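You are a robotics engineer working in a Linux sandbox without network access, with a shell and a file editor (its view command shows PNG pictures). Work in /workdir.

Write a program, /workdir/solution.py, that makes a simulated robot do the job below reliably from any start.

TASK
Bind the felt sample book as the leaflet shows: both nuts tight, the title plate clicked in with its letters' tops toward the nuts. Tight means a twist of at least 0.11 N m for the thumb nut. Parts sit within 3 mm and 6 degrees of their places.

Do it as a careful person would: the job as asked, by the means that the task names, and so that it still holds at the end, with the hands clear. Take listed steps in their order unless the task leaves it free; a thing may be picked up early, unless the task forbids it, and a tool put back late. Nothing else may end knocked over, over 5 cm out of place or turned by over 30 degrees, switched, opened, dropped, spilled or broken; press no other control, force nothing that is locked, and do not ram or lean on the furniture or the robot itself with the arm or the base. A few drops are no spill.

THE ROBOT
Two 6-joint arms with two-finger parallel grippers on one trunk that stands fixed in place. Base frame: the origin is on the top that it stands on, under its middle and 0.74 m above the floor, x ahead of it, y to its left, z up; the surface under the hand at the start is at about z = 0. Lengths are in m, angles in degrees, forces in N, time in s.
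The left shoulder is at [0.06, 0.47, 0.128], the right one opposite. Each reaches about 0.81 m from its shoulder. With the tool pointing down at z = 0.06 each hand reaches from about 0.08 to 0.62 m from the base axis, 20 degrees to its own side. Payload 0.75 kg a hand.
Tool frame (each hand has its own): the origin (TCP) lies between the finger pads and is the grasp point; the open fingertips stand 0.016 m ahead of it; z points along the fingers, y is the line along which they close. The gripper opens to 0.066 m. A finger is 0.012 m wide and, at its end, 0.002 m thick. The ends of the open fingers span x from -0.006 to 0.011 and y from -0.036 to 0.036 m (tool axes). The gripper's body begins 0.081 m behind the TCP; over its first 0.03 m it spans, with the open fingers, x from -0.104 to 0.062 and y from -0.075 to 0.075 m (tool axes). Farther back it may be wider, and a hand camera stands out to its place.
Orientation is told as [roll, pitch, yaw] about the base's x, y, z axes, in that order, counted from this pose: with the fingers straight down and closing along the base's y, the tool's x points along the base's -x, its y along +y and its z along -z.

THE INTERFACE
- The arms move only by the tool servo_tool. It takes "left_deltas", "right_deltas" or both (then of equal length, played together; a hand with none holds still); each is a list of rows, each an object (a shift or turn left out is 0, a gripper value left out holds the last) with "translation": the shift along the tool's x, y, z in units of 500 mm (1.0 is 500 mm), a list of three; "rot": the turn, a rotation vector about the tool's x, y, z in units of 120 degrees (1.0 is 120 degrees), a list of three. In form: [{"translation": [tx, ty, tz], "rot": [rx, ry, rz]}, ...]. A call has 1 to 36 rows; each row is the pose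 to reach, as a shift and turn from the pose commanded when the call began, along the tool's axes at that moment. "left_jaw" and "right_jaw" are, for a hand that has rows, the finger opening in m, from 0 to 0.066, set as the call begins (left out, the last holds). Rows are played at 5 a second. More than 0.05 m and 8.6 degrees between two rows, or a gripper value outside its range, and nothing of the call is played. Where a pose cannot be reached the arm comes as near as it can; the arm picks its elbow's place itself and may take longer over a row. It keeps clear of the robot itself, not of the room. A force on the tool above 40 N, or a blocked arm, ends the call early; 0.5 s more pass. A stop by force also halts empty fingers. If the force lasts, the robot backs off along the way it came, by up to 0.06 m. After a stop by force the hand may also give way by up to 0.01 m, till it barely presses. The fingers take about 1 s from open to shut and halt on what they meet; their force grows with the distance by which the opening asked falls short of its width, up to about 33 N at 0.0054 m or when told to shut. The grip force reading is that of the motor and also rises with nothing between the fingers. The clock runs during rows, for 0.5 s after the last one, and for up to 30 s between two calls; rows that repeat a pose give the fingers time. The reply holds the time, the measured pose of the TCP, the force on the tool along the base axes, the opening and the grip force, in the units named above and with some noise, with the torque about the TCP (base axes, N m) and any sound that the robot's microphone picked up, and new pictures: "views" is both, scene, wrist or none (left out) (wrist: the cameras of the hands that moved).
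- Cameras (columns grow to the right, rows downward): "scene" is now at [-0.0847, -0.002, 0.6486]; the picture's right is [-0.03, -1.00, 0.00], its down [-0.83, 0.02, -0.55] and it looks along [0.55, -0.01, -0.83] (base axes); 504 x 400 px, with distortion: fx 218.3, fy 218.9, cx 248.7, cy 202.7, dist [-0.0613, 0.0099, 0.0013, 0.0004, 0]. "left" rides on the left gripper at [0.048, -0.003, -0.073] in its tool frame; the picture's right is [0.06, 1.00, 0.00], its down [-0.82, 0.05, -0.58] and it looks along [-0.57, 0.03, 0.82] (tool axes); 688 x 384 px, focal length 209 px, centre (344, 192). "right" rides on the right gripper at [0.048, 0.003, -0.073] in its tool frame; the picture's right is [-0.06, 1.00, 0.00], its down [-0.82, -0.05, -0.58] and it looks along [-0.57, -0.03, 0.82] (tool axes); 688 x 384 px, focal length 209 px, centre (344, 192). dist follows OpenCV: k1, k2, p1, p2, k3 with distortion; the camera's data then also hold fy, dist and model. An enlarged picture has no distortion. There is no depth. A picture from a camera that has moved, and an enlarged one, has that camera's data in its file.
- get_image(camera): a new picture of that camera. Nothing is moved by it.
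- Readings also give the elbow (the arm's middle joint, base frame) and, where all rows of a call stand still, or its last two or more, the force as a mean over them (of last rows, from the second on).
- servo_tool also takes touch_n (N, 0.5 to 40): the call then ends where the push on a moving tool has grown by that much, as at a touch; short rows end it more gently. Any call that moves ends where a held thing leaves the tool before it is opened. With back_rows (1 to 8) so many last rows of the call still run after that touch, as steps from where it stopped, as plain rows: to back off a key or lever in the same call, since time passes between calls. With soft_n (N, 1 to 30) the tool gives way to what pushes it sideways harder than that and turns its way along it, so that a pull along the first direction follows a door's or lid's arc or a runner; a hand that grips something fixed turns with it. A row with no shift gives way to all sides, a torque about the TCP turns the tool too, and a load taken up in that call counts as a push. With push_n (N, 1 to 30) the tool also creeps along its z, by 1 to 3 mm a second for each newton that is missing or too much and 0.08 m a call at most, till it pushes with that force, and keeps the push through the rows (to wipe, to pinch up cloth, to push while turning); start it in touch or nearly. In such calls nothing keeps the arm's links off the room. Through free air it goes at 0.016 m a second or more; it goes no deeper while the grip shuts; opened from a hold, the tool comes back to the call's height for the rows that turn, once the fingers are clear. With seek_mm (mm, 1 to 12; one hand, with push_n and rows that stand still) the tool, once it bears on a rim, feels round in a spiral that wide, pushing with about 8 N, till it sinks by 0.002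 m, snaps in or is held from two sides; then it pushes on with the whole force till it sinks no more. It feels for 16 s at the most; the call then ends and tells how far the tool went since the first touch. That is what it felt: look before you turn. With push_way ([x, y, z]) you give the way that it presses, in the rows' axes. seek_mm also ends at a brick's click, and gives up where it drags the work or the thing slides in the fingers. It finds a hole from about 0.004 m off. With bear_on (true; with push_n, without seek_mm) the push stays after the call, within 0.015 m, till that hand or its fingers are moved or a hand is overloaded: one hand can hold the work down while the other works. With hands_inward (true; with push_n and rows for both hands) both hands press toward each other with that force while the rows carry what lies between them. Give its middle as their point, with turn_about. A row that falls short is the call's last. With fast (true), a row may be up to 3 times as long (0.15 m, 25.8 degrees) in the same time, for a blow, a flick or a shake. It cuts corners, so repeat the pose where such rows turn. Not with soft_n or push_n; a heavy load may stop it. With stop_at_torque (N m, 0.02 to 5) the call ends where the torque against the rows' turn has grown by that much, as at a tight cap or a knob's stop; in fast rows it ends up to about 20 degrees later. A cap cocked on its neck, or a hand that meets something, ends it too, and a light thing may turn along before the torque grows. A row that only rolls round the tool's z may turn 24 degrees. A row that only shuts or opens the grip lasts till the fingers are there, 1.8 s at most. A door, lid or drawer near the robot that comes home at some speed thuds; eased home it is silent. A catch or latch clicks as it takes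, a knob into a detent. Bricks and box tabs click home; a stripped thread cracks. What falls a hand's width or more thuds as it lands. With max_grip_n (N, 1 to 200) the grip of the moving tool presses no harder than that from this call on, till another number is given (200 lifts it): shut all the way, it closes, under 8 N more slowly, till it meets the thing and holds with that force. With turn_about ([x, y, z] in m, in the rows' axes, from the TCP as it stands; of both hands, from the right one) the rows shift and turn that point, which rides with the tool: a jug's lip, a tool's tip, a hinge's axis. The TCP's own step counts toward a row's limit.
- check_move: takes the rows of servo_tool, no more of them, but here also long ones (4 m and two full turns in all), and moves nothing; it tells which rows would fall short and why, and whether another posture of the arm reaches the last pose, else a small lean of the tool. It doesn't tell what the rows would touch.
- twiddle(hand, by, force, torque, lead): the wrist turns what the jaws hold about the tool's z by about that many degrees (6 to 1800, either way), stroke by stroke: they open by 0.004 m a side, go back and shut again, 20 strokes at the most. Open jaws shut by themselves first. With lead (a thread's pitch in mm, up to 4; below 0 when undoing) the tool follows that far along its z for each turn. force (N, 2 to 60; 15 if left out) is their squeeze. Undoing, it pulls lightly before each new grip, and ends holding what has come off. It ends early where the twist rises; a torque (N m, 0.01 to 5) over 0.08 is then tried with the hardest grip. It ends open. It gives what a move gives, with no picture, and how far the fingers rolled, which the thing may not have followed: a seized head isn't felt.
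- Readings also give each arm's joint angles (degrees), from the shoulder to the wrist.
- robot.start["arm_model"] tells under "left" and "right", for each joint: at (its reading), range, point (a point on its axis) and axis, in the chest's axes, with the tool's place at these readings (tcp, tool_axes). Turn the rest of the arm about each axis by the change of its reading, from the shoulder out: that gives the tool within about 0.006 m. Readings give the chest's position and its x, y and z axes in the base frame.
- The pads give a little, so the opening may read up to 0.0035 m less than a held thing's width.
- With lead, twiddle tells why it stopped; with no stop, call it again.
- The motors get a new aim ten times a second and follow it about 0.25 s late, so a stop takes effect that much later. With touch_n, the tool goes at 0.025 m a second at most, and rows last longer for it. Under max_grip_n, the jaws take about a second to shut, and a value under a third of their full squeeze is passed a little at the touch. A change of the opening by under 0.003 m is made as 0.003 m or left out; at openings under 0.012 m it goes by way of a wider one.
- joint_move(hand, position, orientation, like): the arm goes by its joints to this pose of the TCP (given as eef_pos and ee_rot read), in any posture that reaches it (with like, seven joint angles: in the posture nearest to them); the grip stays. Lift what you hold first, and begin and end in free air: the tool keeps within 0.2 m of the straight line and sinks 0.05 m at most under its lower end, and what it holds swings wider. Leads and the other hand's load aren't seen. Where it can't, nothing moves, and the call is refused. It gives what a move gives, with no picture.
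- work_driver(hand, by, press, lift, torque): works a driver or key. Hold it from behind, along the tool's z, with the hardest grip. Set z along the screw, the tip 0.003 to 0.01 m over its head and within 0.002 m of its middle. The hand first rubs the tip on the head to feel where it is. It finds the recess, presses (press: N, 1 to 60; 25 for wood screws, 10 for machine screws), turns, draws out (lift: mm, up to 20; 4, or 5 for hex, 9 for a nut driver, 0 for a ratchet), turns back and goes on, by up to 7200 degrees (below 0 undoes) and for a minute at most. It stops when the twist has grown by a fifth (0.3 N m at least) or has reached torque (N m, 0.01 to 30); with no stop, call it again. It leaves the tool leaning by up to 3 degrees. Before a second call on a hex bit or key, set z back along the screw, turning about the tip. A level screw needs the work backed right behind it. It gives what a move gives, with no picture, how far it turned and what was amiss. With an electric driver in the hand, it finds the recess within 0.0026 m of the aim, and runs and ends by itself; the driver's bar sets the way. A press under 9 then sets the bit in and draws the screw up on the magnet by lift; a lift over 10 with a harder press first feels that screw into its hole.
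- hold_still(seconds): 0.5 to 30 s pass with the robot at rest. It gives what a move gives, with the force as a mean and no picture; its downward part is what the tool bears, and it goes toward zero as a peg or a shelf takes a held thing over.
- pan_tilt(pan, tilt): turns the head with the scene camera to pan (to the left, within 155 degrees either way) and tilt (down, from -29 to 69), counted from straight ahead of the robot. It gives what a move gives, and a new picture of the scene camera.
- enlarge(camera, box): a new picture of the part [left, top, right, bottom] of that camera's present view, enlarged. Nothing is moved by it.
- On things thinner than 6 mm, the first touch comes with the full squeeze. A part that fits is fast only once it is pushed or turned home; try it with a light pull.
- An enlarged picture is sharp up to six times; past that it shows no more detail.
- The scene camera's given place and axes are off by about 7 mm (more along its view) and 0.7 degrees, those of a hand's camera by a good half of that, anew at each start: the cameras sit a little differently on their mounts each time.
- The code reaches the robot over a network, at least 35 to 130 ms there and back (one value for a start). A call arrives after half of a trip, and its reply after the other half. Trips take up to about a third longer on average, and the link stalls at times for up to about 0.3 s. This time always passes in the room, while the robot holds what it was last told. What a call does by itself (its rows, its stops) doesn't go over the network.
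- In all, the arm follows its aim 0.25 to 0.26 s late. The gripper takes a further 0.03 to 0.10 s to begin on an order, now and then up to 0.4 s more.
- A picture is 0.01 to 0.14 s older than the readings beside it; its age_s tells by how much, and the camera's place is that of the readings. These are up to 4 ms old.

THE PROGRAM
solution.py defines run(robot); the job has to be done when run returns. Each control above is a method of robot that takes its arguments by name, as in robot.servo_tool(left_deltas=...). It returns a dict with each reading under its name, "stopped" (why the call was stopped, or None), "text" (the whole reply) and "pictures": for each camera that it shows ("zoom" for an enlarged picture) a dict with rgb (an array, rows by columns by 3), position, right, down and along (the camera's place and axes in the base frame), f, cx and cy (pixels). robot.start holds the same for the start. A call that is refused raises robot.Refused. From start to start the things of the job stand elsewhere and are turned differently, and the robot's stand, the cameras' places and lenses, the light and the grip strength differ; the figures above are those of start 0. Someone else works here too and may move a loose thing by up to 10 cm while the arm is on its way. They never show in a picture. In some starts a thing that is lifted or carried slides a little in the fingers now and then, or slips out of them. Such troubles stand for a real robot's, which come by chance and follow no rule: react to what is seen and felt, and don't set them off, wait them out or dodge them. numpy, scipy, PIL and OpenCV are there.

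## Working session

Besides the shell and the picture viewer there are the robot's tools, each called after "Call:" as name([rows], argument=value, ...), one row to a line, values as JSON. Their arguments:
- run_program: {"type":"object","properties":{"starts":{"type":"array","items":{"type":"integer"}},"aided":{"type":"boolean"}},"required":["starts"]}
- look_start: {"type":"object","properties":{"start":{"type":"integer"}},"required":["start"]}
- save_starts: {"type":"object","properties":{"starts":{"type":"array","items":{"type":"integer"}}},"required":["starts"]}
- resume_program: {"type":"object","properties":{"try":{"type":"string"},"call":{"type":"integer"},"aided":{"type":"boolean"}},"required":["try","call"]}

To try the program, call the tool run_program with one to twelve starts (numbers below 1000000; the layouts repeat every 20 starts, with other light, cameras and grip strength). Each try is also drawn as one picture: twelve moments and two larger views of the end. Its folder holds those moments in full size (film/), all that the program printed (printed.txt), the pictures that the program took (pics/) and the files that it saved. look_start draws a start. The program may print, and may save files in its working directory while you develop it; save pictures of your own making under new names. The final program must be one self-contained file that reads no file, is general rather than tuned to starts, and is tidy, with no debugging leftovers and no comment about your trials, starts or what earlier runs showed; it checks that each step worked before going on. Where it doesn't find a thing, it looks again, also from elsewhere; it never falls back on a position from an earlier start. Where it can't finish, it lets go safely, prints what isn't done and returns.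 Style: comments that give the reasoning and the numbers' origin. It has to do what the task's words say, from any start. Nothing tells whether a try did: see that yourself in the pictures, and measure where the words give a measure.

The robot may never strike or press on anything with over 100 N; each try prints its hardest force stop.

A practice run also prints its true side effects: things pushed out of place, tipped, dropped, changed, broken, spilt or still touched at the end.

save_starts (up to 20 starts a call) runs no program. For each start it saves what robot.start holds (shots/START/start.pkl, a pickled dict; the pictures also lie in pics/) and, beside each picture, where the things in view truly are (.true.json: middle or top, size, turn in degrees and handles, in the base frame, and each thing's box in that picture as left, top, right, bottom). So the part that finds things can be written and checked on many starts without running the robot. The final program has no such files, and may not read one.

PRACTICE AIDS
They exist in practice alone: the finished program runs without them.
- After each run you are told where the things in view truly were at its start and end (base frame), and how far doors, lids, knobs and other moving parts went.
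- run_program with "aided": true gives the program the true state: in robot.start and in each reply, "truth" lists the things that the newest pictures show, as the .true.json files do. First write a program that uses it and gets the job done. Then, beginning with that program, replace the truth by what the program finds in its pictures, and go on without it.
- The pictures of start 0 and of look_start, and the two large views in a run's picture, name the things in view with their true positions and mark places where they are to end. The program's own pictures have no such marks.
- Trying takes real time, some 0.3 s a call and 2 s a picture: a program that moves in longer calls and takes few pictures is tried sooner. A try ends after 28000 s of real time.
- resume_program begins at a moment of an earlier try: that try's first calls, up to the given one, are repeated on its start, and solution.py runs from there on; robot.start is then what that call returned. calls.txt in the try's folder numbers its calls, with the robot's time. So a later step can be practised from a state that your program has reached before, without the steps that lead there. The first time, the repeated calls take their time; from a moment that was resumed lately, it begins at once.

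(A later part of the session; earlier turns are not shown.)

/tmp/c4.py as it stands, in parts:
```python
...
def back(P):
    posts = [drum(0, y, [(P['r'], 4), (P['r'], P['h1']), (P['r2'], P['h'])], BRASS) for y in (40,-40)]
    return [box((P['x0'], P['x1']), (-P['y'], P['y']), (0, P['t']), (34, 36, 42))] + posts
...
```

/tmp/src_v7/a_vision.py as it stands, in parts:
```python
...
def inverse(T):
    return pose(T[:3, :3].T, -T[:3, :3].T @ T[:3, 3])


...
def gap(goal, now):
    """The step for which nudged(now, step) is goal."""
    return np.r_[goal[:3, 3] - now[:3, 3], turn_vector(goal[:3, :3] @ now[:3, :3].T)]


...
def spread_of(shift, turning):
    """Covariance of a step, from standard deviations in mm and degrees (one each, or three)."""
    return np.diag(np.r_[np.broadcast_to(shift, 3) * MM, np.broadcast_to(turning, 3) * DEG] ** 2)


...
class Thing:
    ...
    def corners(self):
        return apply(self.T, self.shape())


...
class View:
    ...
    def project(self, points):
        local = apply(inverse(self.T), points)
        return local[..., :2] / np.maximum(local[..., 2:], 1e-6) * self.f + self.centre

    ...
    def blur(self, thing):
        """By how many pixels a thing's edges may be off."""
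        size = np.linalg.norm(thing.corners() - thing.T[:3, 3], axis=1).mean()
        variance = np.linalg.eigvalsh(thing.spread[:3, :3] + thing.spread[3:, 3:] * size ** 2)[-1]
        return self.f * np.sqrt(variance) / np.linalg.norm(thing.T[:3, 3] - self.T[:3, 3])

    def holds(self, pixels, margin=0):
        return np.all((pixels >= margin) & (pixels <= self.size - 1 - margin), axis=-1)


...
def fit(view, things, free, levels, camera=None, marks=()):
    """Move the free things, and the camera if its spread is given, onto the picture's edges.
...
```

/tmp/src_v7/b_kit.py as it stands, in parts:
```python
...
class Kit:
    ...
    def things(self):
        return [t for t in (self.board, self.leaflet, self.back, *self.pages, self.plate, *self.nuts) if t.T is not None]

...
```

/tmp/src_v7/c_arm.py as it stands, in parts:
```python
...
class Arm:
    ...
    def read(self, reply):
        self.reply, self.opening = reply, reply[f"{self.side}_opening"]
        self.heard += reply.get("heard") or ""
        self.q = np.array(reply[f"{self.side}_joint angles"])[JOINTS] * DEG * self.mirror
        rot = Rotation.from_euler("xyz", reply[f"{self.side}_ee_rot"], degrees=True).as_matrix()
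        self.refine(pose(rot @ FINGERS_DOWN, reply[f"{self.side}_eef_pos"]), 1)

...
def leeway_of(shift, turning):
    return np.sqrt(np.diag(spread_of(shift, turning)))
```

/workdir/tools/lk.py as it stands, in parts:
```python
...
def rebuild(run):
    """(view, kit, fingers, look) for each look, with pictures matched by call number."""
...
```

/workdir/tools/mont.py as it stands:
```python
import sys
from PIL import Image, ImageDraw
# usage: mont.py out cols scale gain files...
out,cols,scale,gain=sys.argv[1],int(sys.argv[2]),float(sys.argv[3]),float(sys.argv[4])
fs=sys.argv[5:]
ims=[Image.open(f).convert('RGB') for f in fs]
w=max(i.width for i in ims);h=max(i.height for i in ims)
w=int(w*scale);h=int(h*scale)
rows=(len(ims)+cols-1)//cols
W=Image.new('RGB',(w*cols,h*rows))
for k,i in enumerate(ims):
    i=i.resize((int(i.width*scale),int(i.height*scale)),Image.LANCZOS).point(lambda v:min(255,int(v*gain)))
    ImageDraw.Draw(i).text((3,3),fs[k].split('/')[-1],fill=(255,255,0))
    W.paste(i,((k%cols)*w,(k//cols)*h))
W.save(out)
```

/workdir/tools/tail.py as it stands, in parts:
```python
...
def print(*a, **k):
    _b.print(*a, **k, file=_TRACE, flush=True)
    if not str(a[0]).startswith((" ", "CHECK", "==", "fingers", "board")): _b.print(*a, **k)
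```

View /tmp/m.png

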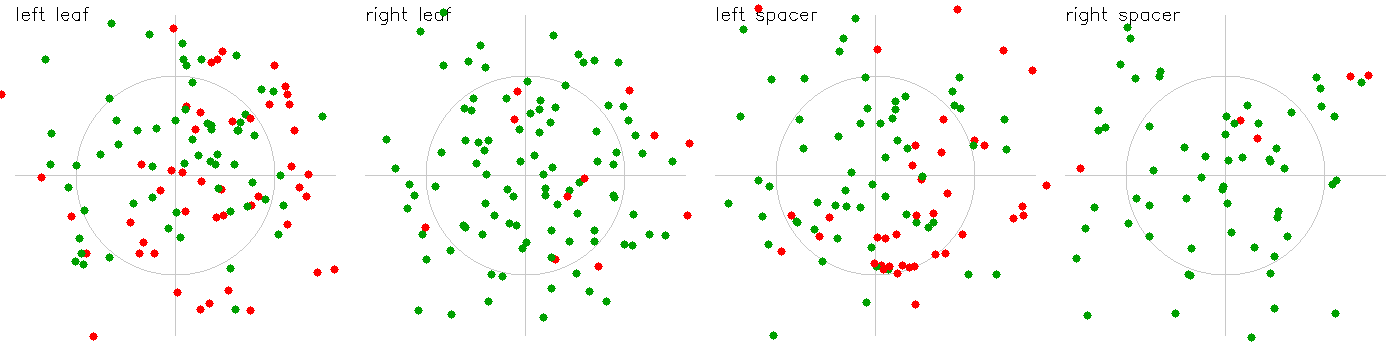

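```bash
cd /workdir; grep -h -B1 "lies False" runs/049*/trace.txt runs/050*/trace.txt runs/051*/trace.txt | cut -c1-150; for d in runs/051*; do grep -H -B1 "lies False" $d/trace.txt | grep look | cut -c1-50; done
```

```text
  look 16 call 74 left blur 0.7 met 0.89 of 676 back cover:102/120 thumb nut:0/0 thumb nut:65/67
  lies False 1.00 [-0.55 -0.18  0.16 -0.04 -0.08  0.05]
--
  look 24 call 132 left blur 0.7 met 0.50 of 646 back cover:1/74 thumb nut:0/0 thumb nut:67/70
  lies False 0.83 [-0.    0.04 -0.05  0.01  0.01  0.  ]
--
  look 39 call 220 right blur 0.9 met 0.85 of 590 back cover:60/70 thumb nut:70/70 thumb nut:0/0
  lies False 0.99 [ 0.33 -0.03 -0.01 -0.01  0.04  0.05]
--
  look 97 call 654 right blur 0.7 met 0.85 of 537 back cover:0/0 thumb nut:3/5 thumb nut:76/101
  lies False 0.80 [ 0.28  0.27  0.34  0.01  0.1  -0.08]
--
  look 98 call 664 right blur 1.4 met 0.84 of 619 back cover:0/0 thumb nut:40/50 thumb nut:91/115
  lies False 0.77 [ 0.41 -0.22 -0.18 -0.02  0.15 -0.05]
--
  look 97 call 660 right blur 0.7 met 0.87 of 537 back cover:0/0 thumb nut:77/113 thumb nut:1/3
  lies False 0.84 [-0.04 -0.1   0.08 -0.02 -0.02 -0.08]
--
  look 32 call 222 left blur 0.6 met 0.51 of 663 back cover:37/129 thumb nut:19/20 thumb nut:0/0
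  lies False 1.00 [-0.53 -0.03  0.1  -0.02 -0.08 -0.06]
--
  look 59 call 420 right blur 0.7 met 0.59 of 463 back cover:44/62 thumb nut:0/0 thumb nut:0/0
  lies False 0.99 [-0.2  -0.04  0.01 -0.02 -0.02  0.36]
--
  look 35 call 212 left blur 0.8 met 0.50 of 579 back cover:7/67 thumb nut:0/0 thumb nut:60/61
  lies False 0.97 [-0.04  0.06 -0.08  0.02 -0.02 -0.04]
--
  look 47 call 319 right blur 0.8 met 0.57 of 617 back cover:18/52 thumb nut:0/0 thumb nut:31/40
  lies False 0.99 [-0.39 -0.13 -0.07 -0.03 -0.08  0.06]
--
  look 139 call 994 right blur 0.6 met 0.84 of 482 back cover:0/0 thumb nut:1/3 thumb nut:61/72
  lies False 0.80 [0.22 0.15 0.26 0.02 0.04 0.03]
--
  look 34 call 210 left blur 0.6 met 0.54 of 581 back cover:25/68 thumb nut:31/31 thumb nut:0/0
  lies False 0.99 [ 0.04 -0.06  0.05 -0.01  0.02  0.  ]
--
  look 21 call 122 left blur 0.6 met 0.56 of 692 back cover:30/122 thumb nut:97/97 thumb nut:0/0
  lies False 0.92 [-0.46 -0.03  0.06 -0.02 -0.04 -0.13]
--
  look 49 call 399 left blur 0.6 met 0.41 of 652 back cover:0/124 thumb nut:0/0 thumb nut:0/0
  lies False 0.82 [-0.   -0.1   0.02 -0.    0.02 -0.01]
--
  look 140 call 1082 right blur 0.7 met 0.87 of 549 back cover:0/0 thumb nut:78/105 thumb nut:6/7
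  lies False 0.83 [ 0.33 -0.08  0.13 -0.02  0.07  0.03]
--
  look 26 call 176 left blur 0.6 met 0.60 of 648 back cover:47/112 thumb nut:46/46 thumb nut:0/0
  lies False 1.00 [-0.37 -0.1  -0.02 -0.02 -0.04  0.05]
--
  look 27 call 166 left blur 0.5 met 0.45 of 635 back cover:15/121 thumb nut:29/36 thumb nut:0/0
  lies False 0.81 [ 0.   -0.09  0.12 -0.03  0.    0.  ]
--
  look 43 call 283 left blur 0.6 met 0.54 of 642 back cover:3/88 thumb nut:37/37 thumb nut:0/0
  lies False 0.96 [-0.77  0.03 -0.01  0.02 -0.11  0.53]
--
  look 62 call 434 left blur 0.8 met 0.58 of 513 back cover:1/16 thumb nut:51/51 thumb nut:0/0
  lies False 0.84 [-0.    0.02 -0.03  0.01 -0.01 -0.  ]
--
  look 93 call 699 right blur 0.7 met 0.88 of 630 back cover:55/66 thumb nut:32/38 thumb nut:11/12
  lies False 1.00 [-0.72 -0.15 -0.38 -0.04 -0.1  -0.38]
--
  look 44 call 299 left blur 0.6 met 0.54 of 686 back cover:3/74 thumb nut:0/0 thumb nut:85/87
  lies False 0.84 [-0.01  0.04 -0.04  0.01  0.   -0.01]
--
  look 42 call 286 left blur 0.7 met 0.59 of 691 back cover:4/84 thumb nut:93/93 thumb nut:0/0
  lies False 0.98 [-0.92 -0.    0.06  0.01 -0.12  0.28]
--
  look 62 call 489 left blur 0.7 met 0.42 of 589 back cover:11/74 thumb nut:6/13 thumb nut:0/7
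  lies False 0.91 [ 0.01  0.08 -0.06  0.02 -0.01  0.11]
runs/051_start123/trace.txt-  look 26 call 176 lef
runs/051_start136/trace.txt-  look 27 call 166 lef
runs/051_start136/trace.txt-  look 43 call 283 lef
runs/051_start136/trace.txt-  look 62 call 434 lef
runs/051_start136/trace.txt-  look 93 call 699 rig
runs/051_start140/trace.txt-  look 44 call 299 lef
runs/051_start146/trace.txt-  look 42 call 286 lef
runs/051_start152/trace.txt-  look 62 call 489 lef
```

```bash
cd /workdir; cat tools/lk.py; python tools/mont.py /tmp/m.png 3 0.6 1 runs/051_start136/look027.jpg runs/051_start136/look043.jpg runs/051_start140/look044.jpg runs/051_start146/look042.jpg runs/049_start104/look024.jpg runs/050_start121/look047.jpg
```

```text
import sys,pickle,json,glob,os; sys.path[:0]=['.','tools']
import importlib.util
exec(''.join(open(f).read() for f in sorted(glob.glob('/workdir/src/*.py'))))
exec(open('/workdir/tools/tail.py').read().split('def _note')[0])
from PIL import Image
def picture(f):
    j=json.load(open(f[:-4]+'.json')); j['rgb']=np.array(Image.open(f).convert('RGB')); return j
def runlog(run): return pickle.load(open(f'/workdir/runs/{run}/log.pkl','rb'))
def show(ims,cols,scale=1,out='pics/m.png'):
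    while len(ims)%cols: ims.append(np.zeros_like(ims[0]))
    a=np.vstack([np.hstack(ims[i:i+cols]) for i in range(0,len(ims),cols)])
    Image.fromarray(cv2.resize(a,None,fx=scale,fy=scale,interpolation=cv2.INTER_AREA)).save(out)
overlay=_overlay
def views_of(run):
    L=runlog(run); fs=sorted(f for f in glob.glob(f'/workdir/runs/{run}/pics/*.png') if 'scene' not in f)
    fs=fs[len(fs)-len(L['looks']):]
    out=[]
    for f,l in zip(fs,L['looks']):
        v=View(picture(f),l['T']); assert abs(v.f-l['f'])<1e-6,(f,v.f,l['f'])
        kit=Kit(l['things']['board'])
        for t in kit.things(): t.T=l['things'].get(t.name,t.T)
        out.append((v,kit,Thing('fingers',finger_solids(l['opening']),l['things']['fingers']),l))
    return out
def shape(V,name,build,P,spread=None,levels=((2,4),(1,4),(1,4),(1,3))):
    keys=list(P); n=len(V); spread=spread_of(0.5,0.4) if spread is None else spread
    T0=[l['things'][name] for *_,l in V]
    for scale,reach in levels:
        rows=[];offs=[];ws=[];Es=[];so=build(P); ds=[build({**P,k:P[k]+0.01}) for k in keys]; ths=[]
        for vi,(v,kit,fg,l) in enumerate(V):
            things=kit.things()+[fg]; th=[t for t in things if t.name==name][0]; th.solids=so; ths.append(th); T=th.T
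            E=Edges(v,things,[things.index(th)],scale,reach); off,peak=E.peaks(np.zeros(len(E.index)))
            J=E.slopes(T[:3,3]); Jp=np.zeros((len(off),len(keys)))
            for j,s2 in enumerate(ds):
                for i,tag in enumerate(E.tags):
                    m,a,b=map(int,tag[:3]); c=(s2[m].corners-so[m].corners)/0.01
                    Jp[i,j]=J[i,:3]@T[:3,:3]@(c[a]*(1-tag[3])+c[b]*tag[3])
            A=np.zeros((len(off),6*n)); A[:,6*vi:6*vi+6]=J
            rows.append(np.hstack([A,Jp])); offs.append(off); ws.append(np.clip((peak-0.6)/0.2,0,1)); E.offsets,E.peak,E.miss=off,peak,off; Es.append(E)
        J,off,w0=np.vstack(rows),np.concatenate(offs),np.concatenate(ws); d=np.zeros(J.shape[1])
        pr=block_diag(*[np.linalg.inv(spread)]*n,np.eye(len(keys))*4)
        for it in range(8):
            w=w0/(1+((off-J@d)/scale/1.2)**2)/scale**2; H=J.T@(J*w[:,None])+pr
            d=np.linalg.solve(H,J.T@(w*off)+pr@np.r_[np.concatenate([gap(a,t.T) for a,t in zip(T0,ths)]),np.zeros(len(keys))])
        for i,t in enumerate(ths): t.T=nudged(t.T,d[6*i:6*i+6])
        P={k:P[k]+x for k,x in zip(keys,d[6*n:])}
    print(name,{k:round(float(x),2) for k,x in P.items()},np.sqrt(np.diag(np.linalg.inv(H)))[6*n:],'rms',np.median(np.abs(off)))
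    return [overlay(v[0],E,S=1) for v,E in zip(V,Es)]
def state(path):
    class U(pickle.Unpickler):
        def persistent_load(s, n): return globals()[n]
    b = Binder.__new__(Binder); b.__dict__.update(U(open('/workdir/runs/'+path, "rb")).load()); b.robot = None
    return b
def rebuild(run):
    """(view, kit, fingers, look) for each look, with pictures matched by call number."""
    L=runlog(run); fs=sorted(glob.glob(f'/workdir/runs/{run}/pics/*.png'),key=lambda f:int(os.path.basename(f).split('_')[0]))
    fs=[f for f in fs if 'scene' not in f]; fs=fs[len(fs)-len(L['looks']):]
    def get(i):
        l=L['looks'][i]; v=View(picture(fs[i]),l['T']); assert abs(v.f-l['f'])<1e-6
        kit=Kit(l['things']['board'])
        for t in kit.things(): t.T=l['things'].get(t.name)
        for t,T in zip(kit.nuts,l.get('nuts',[l['things'].get('thumb nut'),None])): t.T=T
        for p in kit.pages+[kit.plate]:
            if p.T is not None and p.name!=l['held'] and np.linalg.norm(gap(p.T,kit.back.T@p.seat)[:3])<0.003: p.rides=kit.back
        kit.disturb()
        return v,kit,Thing('fingers',finger_solids(l['opening']),l['things']['fingers'],rides=CAMERA),l
    return get,L
def replay(G,looks,name,place,hide=lambda kit:None,n=6):
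    """Offline recognise over logged looks."""
    get,L=G; ways=[]
    for i in looks:
        v,kit,fg,l=get(i); part=kit.nuts[0] if name=='nut' else [p for p in kit.pages+[kit.plate] if p.name==name][0]
        part.T=None; hide(kit); others=kit.things()+[fg]
        if not ways:
            for pl,yaw,_ in likely_places(v,others,part,place,kit.within)[:1]: ways=ways_to_lie(v,others,part,pl,yaw)
        t=time.process_time(); k=len(ways); ways=weigh(v,others,part,ways)
        print(' ',i,k,[(int(w),int(np.arccos(T[2,2])/DEG),int(np.arctan2(T[1,0],T[0,0])/DEG)) for w,T,_ in ways[:n]],ways and apply(ways[0][1],part.middle)/MM,f'{time.process_time()-t:.1f}s')
    return ways
import time
```

View /tmp/m.png

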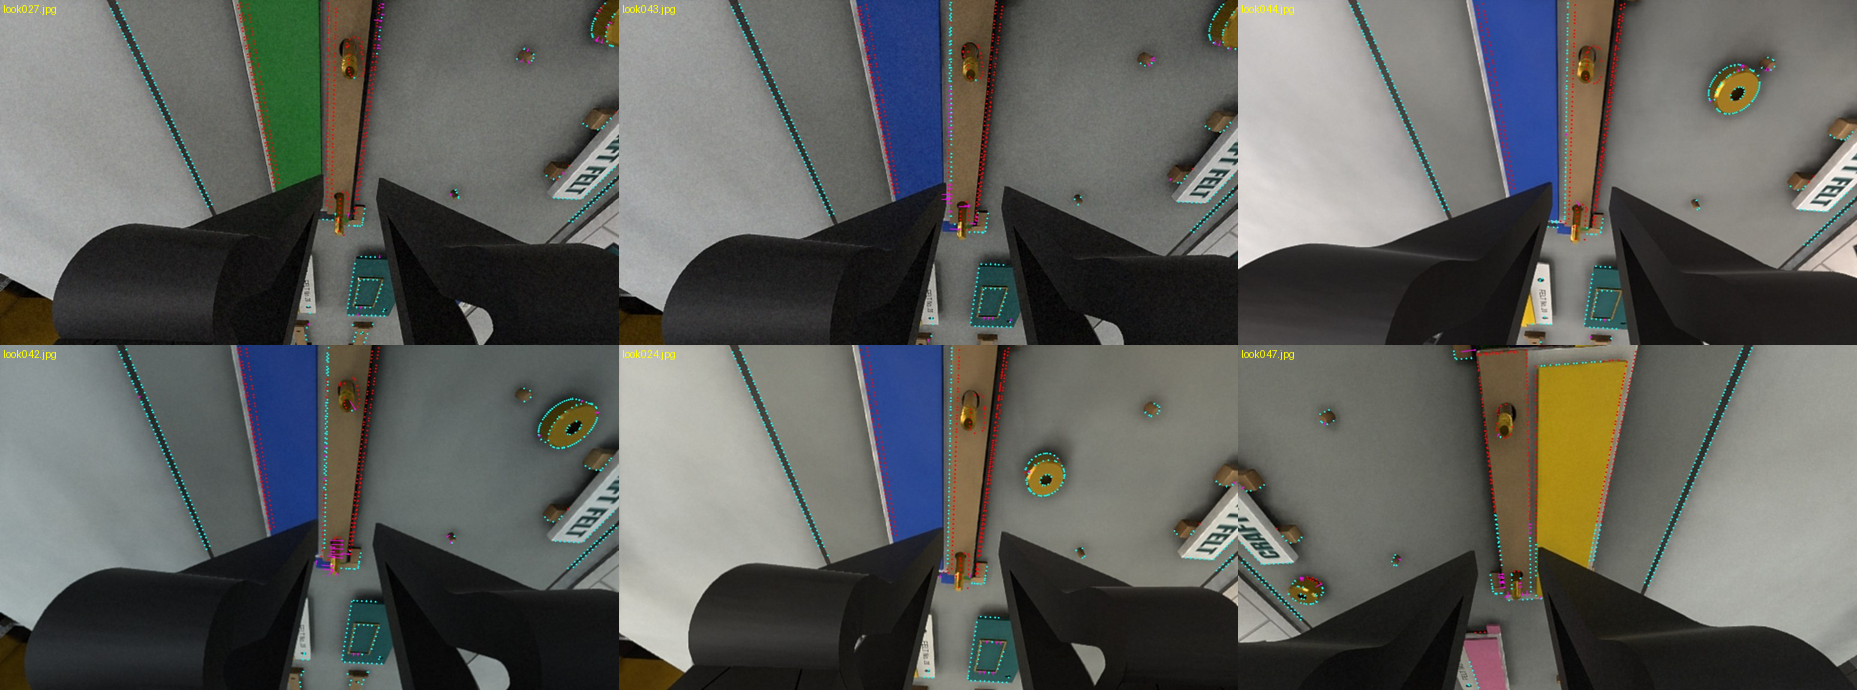

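```bash
cd /workdir; cat > /tmp/t1.py <<'EOF'
exec(open('/workdir/tools/lk.py').read())
import re
np.set_printoptions(suppress=True,precision=2,linewidth=200)
def relook(G,i,thr):
    v,kit,fg,l=G[0](i); things=kit.things()+[fg]; T0=kit.back.T.copy()
    free=[t for t in things if t.spread is not None and v.holds(v.project(t.corners())).any()]
    marks=[kit.board]+free; b=v.blur(kit.back)
    if b>thr: fit(v,things,[kit.back],[(max(1,b/4),10)])
    e,_=fit(v,things,free,[(1,4),(1,2)],spread_of(0.3,0.15),marks)
    return round(b,2),round(e.met.mean(),2),(gap(kit.back.T,T0)/leeway_of(1,1))[[0,1,5]]
for run in ['051_start136','051_start140','051_start146','049_start104','050_start121','050_start152']:
    G=rebuild(run); t=open(f'/workdir/runs/{run}/trace.txt').read()
    for m in re.finditer(r'  look (\d+) [^\n]*\n  lies (\w+)',t):
        i=int(m.group(1)); print(run,i,m.group(2),relook(G,i,2),relook(G,i,1))
EOF
python /tmp/t1.py 2>&1 | sed 's/np.float64//g; s/array//g' | cut -c1-150
```

```text
051_start136 18 True ((1.33), (0.95), ([-0.03,  0.05,  0.01])) ((1.33), (0.95), ([0.01, 0.08, 0.01]))
051_start136 27 False ((1.32), (0.45), ([0.05, 0.02, 0.04])) ((1.32), (0.97), ([-2.53, -0.43, -0.13]))
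051_start136 35 True ((1.31), (0.98), ([ 0.03, -0.12,  0.03])) ((1.31), (0.97), ([ 0.14, -0.29,  0.18]))
051_start136 43 False ((1.32), (0.95), ([-1.29, -0.43,  0.19])) ((1.32), (0.97), ([-1.35, -0.61,  0.17]))
051_start136 51 True ((1.31), (0.97), ([-0.06,  0.09,  0.02])) ((1.31), (0.97), ([0.02, 0.19, 0.03]))
051_start136 62 False ((1.33), (0.58), ([ 0.08,  0.03, -0.08])) ((1.33), (0.58), ([ 0.17, -0.2 , -0.14]))
051_start136 84 True ((1.3), (0.98), ([ 0.05, -0.02, -0.02])) ((1.3), (0.97), ([ 0.1 , -0.06, -0.02]))
051_start136 93 False ((1.29), (0.88), ([-0.  , -0.02,  0.01])) ((1.29), (0.87), ([0.03, 0.02, 0.  ]))
051_start136 104 True ((1.32), (0.96), ([0.02, 0.03, 0.  ])) ((1.32), (0.96), ([0.1 , 0.16, 0.01]))
051_start136 112 True ((1.29), (0.91), ([-0.01,  0.05,  0.01])) ((1.29), (0.91), ([-0.06, -0.21,  0.04]))
051_start136 120 True ((1.27), (0.98), ([-0.75, -0.54,  0.55])) ((1.27), (0.98), ([-0.82, -0.59,  0.67]))
051_start140 17 True ((1.31), (0.99), ([-0.02,  0.03,  0.03])) ((1.31), (0.98), ([0.01, 0.04, 0.03]))
051_start140 25 True ((1.29), (0.93), ([ 0.03, -0.17, -0.03])) ((1.29), (0.93), ([ 0.03, -0.23, -0.02]))
051_start140 33 True ((1.36), (0.93), ([ 0.  ,  0.06, -0.01])) ((1.36), (0.94), ([ 0.02, -0.08, -0.  ]))
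051_start140 44 False ((1.34), (0.58), ([ 0.21,  0.09, -0.05])) ((1.34), (0.96), ([-2.52, -0.17,  0.06]))
051_start140 67 True ((1.29), (0.99), ([-0.01,  0.02, -0.02])) ((1.29), (0.99), ([-0.  , -0.03, -0.03]))
051_start140 75 True ((1.31), (0.97), ([ 0.12, -0.01,  0.  ])) ((1.31), (0.97), ([0.12, 0.1 , 0.04]))
051_start140 83 True ((1.34), (0.94), ([-0.  , -0.  , -0.03])) ((1.34), (0.94), ([ 0.01, -0.02, -0.04]))
051_start140 92 True ((1.33), (0.94), ([-0.02, -0.11, -0.  ])) ((1.33), (0.94), ([-0.12, -0.15, -0.07]))
051_start140 100 True ((1.27), (0.98), ([0.01, 0.07, 0.05])) ((1.27), (0.98), ([0.05, 0.12, 0.02]))
051_start140 108 True ((1.3), (0.93), ([-0.22, -0.03, -0.06])) ((1.3), (0.94), ([-0.25, -0.16,  0.1 ]))
051_start140 116 True ((1.3), (0.99), ([0.3 , 0.12, 0.12])) ((1.3), (0.99), ([0.4 , 0.07, 0.13]))
051_start146 17 True ((1.32), (0.97), ([-0.  ,  0.06,  0.01])) ((1.32), (0.96), ([0.04, 0.12, 0.01]))
051_start146 25 True ((1.34), (0.97), ([-0.04, -0.01, -0.09])) ((1.34), (0.98), ([-0.09,  0.07, -0.1 ]))
051_start146 33 True ((1.31), (0.97), ([ 0.01, -0.02, -0.01])) ((1.31), (0.97), ([ 0.02, -0.13, -0.01]))
051_start146 42 False ((1.3), (0.94), ([-1.33, -0.63,  0.08])) ((1.3), (0.98), ([-1.37, -0.79,  0.07]))
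051_start146 50 True ((1.3), (0.98), ([ 0.01, -0.04,  0.  ])) ((1.3), (0.98), ([ 0.25, -0.1 ,  0.06]))
051_start146 59 True ((1.32), (0.98), ([ 0.05,  0.03, -0.05])) ((1.32), (0.99), ([ 0.04,  0.06, -0.05]))
051_start146 67 True ((1.31), (0.97), ([ 0.03, -0.07, -0.02])) ((1.31), (0.97), ([ 0.1 , -0.11,  0.  ]))
051_start146 75 True ((1.3), (0.95), ([0.13, 0.08, 0.07])) ((1.3), (0.95), ([ 0.15, -0.55,  0.05]))
051_start146 83 True ((1.29), (0.98), ([ 0.02,  0.  , -0.02])) ((1.29), (0.98), ([ 0.05,  0.07, -0.02]))
051_start146 91 True ((1.32), (0.95), ([ 0.  , -0.09, -0.01])) ((1.32), (0.95), ([-0.02, -0.22,  0.01]))
051_start146 99 True ((1.31), (0.98), ([0.19, 0.1 , 0.1 ])) ((1.31), (0.98), ([ 0.09, -0.15, -0.07]))
049_start104 12 True ((1.31), (0.97), ([0.01, 0.07, 0.04])) ((1.31), (0.97), ([0.05, 0.08, 0.03]))
049_start104 16 False ((1.32), (0.89), ([0.03, 0.  , 0.02])) ((1.32), (0.89), ([ 0.02, -0.05,  0.02]))
049_start104 20 True ((1.35), (0.94), ([ 0.01, -0.13,  0.01])) ((1.35), (0.94), ([ 0.13, -0.19,  0.01]))
049_start104 24 False ((1.34), (0.54), ([ 0.3 ,  0.32, -0.18])) ((1.34), (0.96), ([-2.57,  0.52,  0.17]))
049_start104 32 True ((1.32), (0.98), ([ 0.22, -0.18,  0.28])) ((1.32), (0.97), ([ 0.23, -0.27,  0.27]))
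049_start104 36 True ((1.3), (0.97), ([ 0.05,  0.05, -0.05])) ((1.3), (0.97), ([ 0.02,  0.05, -0.04]))
049_start104 40 True ((1.34), (0.94), ([-0.01, -0.04, -0.04])) ((1.34), (0.94), ([ 0.08, -0.06,  0.05]))
049_start104 44 True ((1.31), (0.94), ([ 0.01,  0.01, -0.05])) ((1.31), (0.95), ([-0.05, -0.73, -0.02]))
049_start104 49 True ((1.31), (0.98), ([ 0.02, -0.  , -0.01])) ((1.31), (0.98), ([0.04, 0.01, 0.05]))
049_start104 53 True ((1.31), (0.97), ([-0.53,  0.11, -0.13])) ((1.31), (0.96), ([-0.54,  0.05, -0.11]))
049_start104 57 True ((1.33), (0.95), ([ 0.05, -0.17,  0.09])) ((1.33), (0.96), ([ 0.22, -0.66,  0.33]))
049_start104 61 True ((1.36), (0.89), ([ 0.08, -0.03,  0.02])) ((1.36), (0.88), ([-0.87, -0.05, -0.12]))
049_start104 85 True ((1.08), (0.92), ([ 0.32, -0.23, -0.08])) ((1.08), (0.92), ([ 0.39, -0.25, -0.09]))
049_start104 106 True ((1.3), (0.83), ([-0.06, -0.14,  0.23])) ((1.3), (0.83), ([-0.04, -0.06,  0.24]))
049_start104 107 True ((1.43), (0.86), ([ 0.1 , -0.13,  0.06])) ((1.43), (0.86), ([ 0.17, -0.13,  0.05]))
050_start121 12 True ((1.3), (0.94), ([0.02, 0.04, 0.04])) ((1.3), (0.94), ([0.07, 0.  , 0.04]))
050_start121 17 True ((1.29), (0.96), ([-0.08,  0.01, -0.  ])) ((1.29), (0.95), ([-0.07,  0.06,  0.01]))
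050_start121 21 True ((1.33), (0.94), ([-0.  , -0.05,  0.03])) ((1.33), (0.94), ([-0.  , -0.03,  0.05]))
050_start121 29 True ((1.25), (0.94), ([ 0.25,  0.03, -0.05])) ((1.25), (0.92), ([ 0.1 , -0.  , -0.12]))
050_start121 33 True ((1.25), (0.97), ([ 0.1 , -0.09, -0.04])) ((1.25), (0.97), ([ 0.16, -0.13, -0.04]))
050_start121 38 True ((1.27), (0.89), ([ 0.02, -0.03,  0.03])) ((1.27), (0.91), ([ 0.23, -0.34, -0.14]))
050_start121 42 True ((1.34), (0.95), ([-0.05, -0.09, -0.05])) ((1.34), (0.95), ([ 0.  , -0.21, -0.08]))
050_start121 47 False ((1.36), (0.92), ([-0.18, -0.23, -0.26])) ((1.36), (0.91), ([-0.42, -0.37,  0.08]))
050_start121 51 True ((1.27), (0.97), ([ 0.02,  0.09, -0.02])) ((1.27), (0.97), ([ 0.07,  0.17, -0.03]))
050_start121 55 True ((1.32), (0.92), ([ 0.02, -0.26,  0.12])) ((1.32), (0.93), ([-0.05, -0.24,  0.12]))
050_start121 59 True ((1.31), (0.96), ([ 0.36, -0.16, -0.05])) ((1.31), (0.96), ([ 0.56, -0.39,  0.04]))
050_start121 63 True ((1.48), (0.89), ([ 0.11, -0.03,  0.01])) ((1.48), (0.89), ([ 0.11,  0.  , -0.07]))
050_start121 82 True ((1.35), (0.94), ([ 0.2 ,  0.02, -0.02])) ((1.35), (0.95), ([ 0.33, -0.79,  0.1 ]))
050_start121 108 True ((1.19), (0.8), ([ 0.15, -0.22,  0.14])) ((1.19), (0.8), ([ 0.2 , -0.22,  0.2 ]))
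050_start121 109 True ((1.38), (0.91), ([ 0.2 , -0.24,  0.12])) ((1.38), (0.91), ([ 0.21, -0.27,  0.14]))
050_start152 15 True ((1.34), (0.98), ([-0.01,  0.01,  0.02])) ((1.34), (0.98), ([ 0.02, -0.  ,  0.01]))
050_start152 19 True ((1.37), (0.97), ([ 0.  , -0.01,  0.  ])) ((1.37), (0.97), ([ 0.03, -0.03, -0.01]))
050_start152 23 True ((1.31), (0.96), ([-0.06, -0.56, -0.1 ])) ((1.31), (0.96), ([ 0.05, -0.76, -0.21]))
050_start152 49 False ((1.36), (0.47), ([ 0.19, -0.03, -0.08])) ((1.36), (0.47), ([ 0.24, -0.06, -0.1 ]))
050_start152 63 True ((1.32), (0.97), ([ 0.03, -0.02, -0.07])) ((1.32), (0.96), ([ 0.06, -0.  , -0.07]))
050_start152 67 True ((1.34), (0.89), ([-0.07, -0.  ,  0.03])) ((1.34), (0.89), ([0.12, 0.05, 0.01]))
050_start152 71 True ((1.33), (0.97), ([ 0.05, -0.01, -0.04])) ((1.33), (0.97), ([ 0.12, -0.2 ,  0.03]))
050_start152 75 True ((1.32), (0.88), ([-0.  , -0.02,  0.  ])) ((1.32), (0.89), ([-0.05, -1.09, -0.02]))
050_start152 80 True ((1.32), (0.95), ([-0.02, -0.01, -0.  ])) ((1.32), (0.95), ([-0.01,  0.03,  0.03]))
050_start152 84 True ((1.31), (0.94), ([-0.  , -0.3 , -0.02])) ((1.31), (0.94), ([ 0.03, -0.52,  0.05]))
050_start152 88 True ((1.28), (0.97), ([ 0.06, -0.01,  0.01])) ((1.28), (0.97), ([0.18, 0.03, 0.02]))
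050_start152 92 True ((1.48), (0.83), ([ 0.11,  0.37, -0.05])) ((1.48), (0.84), ([0.58, 0.5 , 0.48]))
050_start152 116 True ((1.47), (0.86), ([ 0.03, -0.02, -0.04])) ((1.47), (0.86), ([ 0.13, -0.05, -0.14]))
050_start152 140 False ((1.16), (0.9), ([ 0.28, -0.6 ,  0.31])) ((1.16), (0.9), ([ 0.33, -0.69,  0.41]))
050_start152 141 True ((1.37), (0.87), ([ 0.51, -0.11,  0.08])) ((1.37), (0.87), ([ 0.53, -0.1 ,  0.09]))
```

```bash
cd /workdir; cat > /tmp/t1.py <<'EOF'
exec(open('/workdir/tools/lk.py').read())
import re
np.set_printoptions(suppress=True,precision=2,linewidth=200)
def relook(G,i,sig,scale):
    v,kit,fg,l=G[0](i); things=kit.things()+[fg]; T0=kit.back.T.copy()
    kit.back.spread=spread_of([sig,sig,0.1],[0.1,0.1,0.6])
    free=[t for t in things if t.spread is not None and v.holds(v.project(t.corners())).any()]
    marks=[kit.board]+free
    if scale: fit(v,things,[kit.back],[(scale,10)])
    e,_=fit(v,things,free,[(1,4),(1,2)],spread_of(0.3,0.15),marks)
    return f"{e.met.mean():.2f} {(gap(kit.back.T,T0)/leeway_of(1,1))[[0,1,5]]}"
for run,i in [('051_start136',62),('050_start152',49),('051_start152',62),('049_start110',32),('049_start110',59),('049_start119',35),('050_start136',34),('050_start146',21),('051_start123',26)]:
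    G=rebuild(run); print(run,i,*[relook(G,i,*a) for a in((0.7,1),(1.2,1),(1.2,1.4),(2,2))],sep=' | ')
    l=G[1]['looks']; B=inverse(l[i]['things']['board'])
    print('     back in board', [(B@l[k]['things']['back cover'])[:2,3].round(4)*1000 for k in (5,i-1,i,i+2,i+5)])
EOF
python /tmp/t1.py 2>&1 | sed 's/np.float64//g; s/array//g' | cut -c1-200; python tools/mont.py /tmp/m.png 2 0.8 1 runs/051_start136/look062.jpg runs/051_start152/look062.jpg
```

```text
051_start136 | 62 | 0.58 [ 0.17 -0.2  -0.14] | 0.96 [-3.01  0.04  0.2 ] | 0.96 [-2.95  0.69  0.2 ] | 0.95 [-2.95  0.32  0.22]
     back in board [([-41.8,  -0.1]), ([-39.5,   0.7]), ([-39. ,   0.6]), ([-39. ,   0.5]), ([-38.8,   0.5])]
050_start152 | 49 | 0.47 [ 0.24 -0.06 -0.1 ] | 0.94 [-2.75  0.02 -0.04] | 0.95 [-2.74  0.03 -0.03] | 0.95 [-2.74  0.07 -0.03]
     back in board [([-41.9,   0.1]), ([-40.5,  -1. ]), ([-39.7,  -1.2]), ([-39.7,  -1.2]), ([-39.6,  -1.1])]
051_start152 | 62 | 0.94 [-1.11 -0.08  0.54] | 0.94 [-1.12 -0.1   0.54] | 0.94 [-1.1  -0.08  0.54] | 0.94 [-1.07 -0.14  0.54]
     back in board [([-41.9,   0.1]), ([-40.6,  -1. ]), ([-41.4,  -0.7]), ([-42.7,  -0.6]), ([-42.5,  -0.6])]
049_start110 | 32 | 0.97 [-0.41 -0.05  0.08] | 0.97 [-0.39 -0.08  0.09] | 0.97 [-0.4  -0.11  0.07] | 0.97 [-0.38 -0.15  0.07]
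     back in board [([-41.8,   0.1]), ([-40.9,  -1. ]), ([-42.2,  -0.7]), ([-42.6,  -0.8]), ([-42.4,   0. ])]
049_start110 | 59 | 0.87 [-0.24 -0.11 -0.43] | 0.87 [-0.2  -0.08 -0.41] | 0.86 [-0.28 -0.05 -0.38] | 0.90 [-0.08  0.64 -0.3 ]
     back in board [([-41.8,   0.1]), ([-40.9,  -0.6]), ([-42.3,  -1. ]), ([-43.1,  -1.4]), ([-42.5,  -0.8])]
049_start119 | 35 | 0.90 [-0.33 -0.34  0.2 ] | 0.90 [-0.32 -0.35  0.2 ] | 0.90 [-0.34 -0.31  0.22] | 0.90 [-0.34 -0.32  0.22]
     back in board [([-41.8,   0.1]), ([-40.7,  -0.9]), ([-42. ,  -0.6]), ([-42.4,  -0.5]), ([-41.7,  -0.7])]
050_start136 | 34 | 0.97 [ 0.17 -0.35  0.08] | 0.97 [ 0.18 -0.37  0.08] | 0.97 [ 0.19 -0.46  0.07] | 0.97 [ 0.21 -0.4   0.1 ]
     back in board [([-41.9,   0. ]), ([-40.9,   0.4]), ([-42.4,  -0.2]), ([-42.8,  -0.2]), ([-42.5,  -0.1])]
050_start146 | 21 | 0.98 [-1.17  0.29  1.2 ] | 0.98 [-1.17  0.29  1.19] | 0.98 [-1.17  0.29  1.18] | 0.98 [-1.17  0.25  1.15]
     back in board [([-41.9,   0.1]), ([-40.7,  -1.1]), ([-41.5,  -0.7]), ([-41. ,  -0.3]), ([-40.3,   0.9])]
051_start123 | 26 | 0.96 [-0.12 -0.15  0.11] | 0.96 [-0.12 -0.15  0.11] | 0.97 [-0.12 -0.14  0.11] | 0.96 [-0.14 -0.14  0.11]
     back in board [([-41.7,   0. ]), ([-40.7,  -0.8]), ([-42.6,  -0.5]), ([-42.6,  -0.5]), ([-42.5,  -0.5])]
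```

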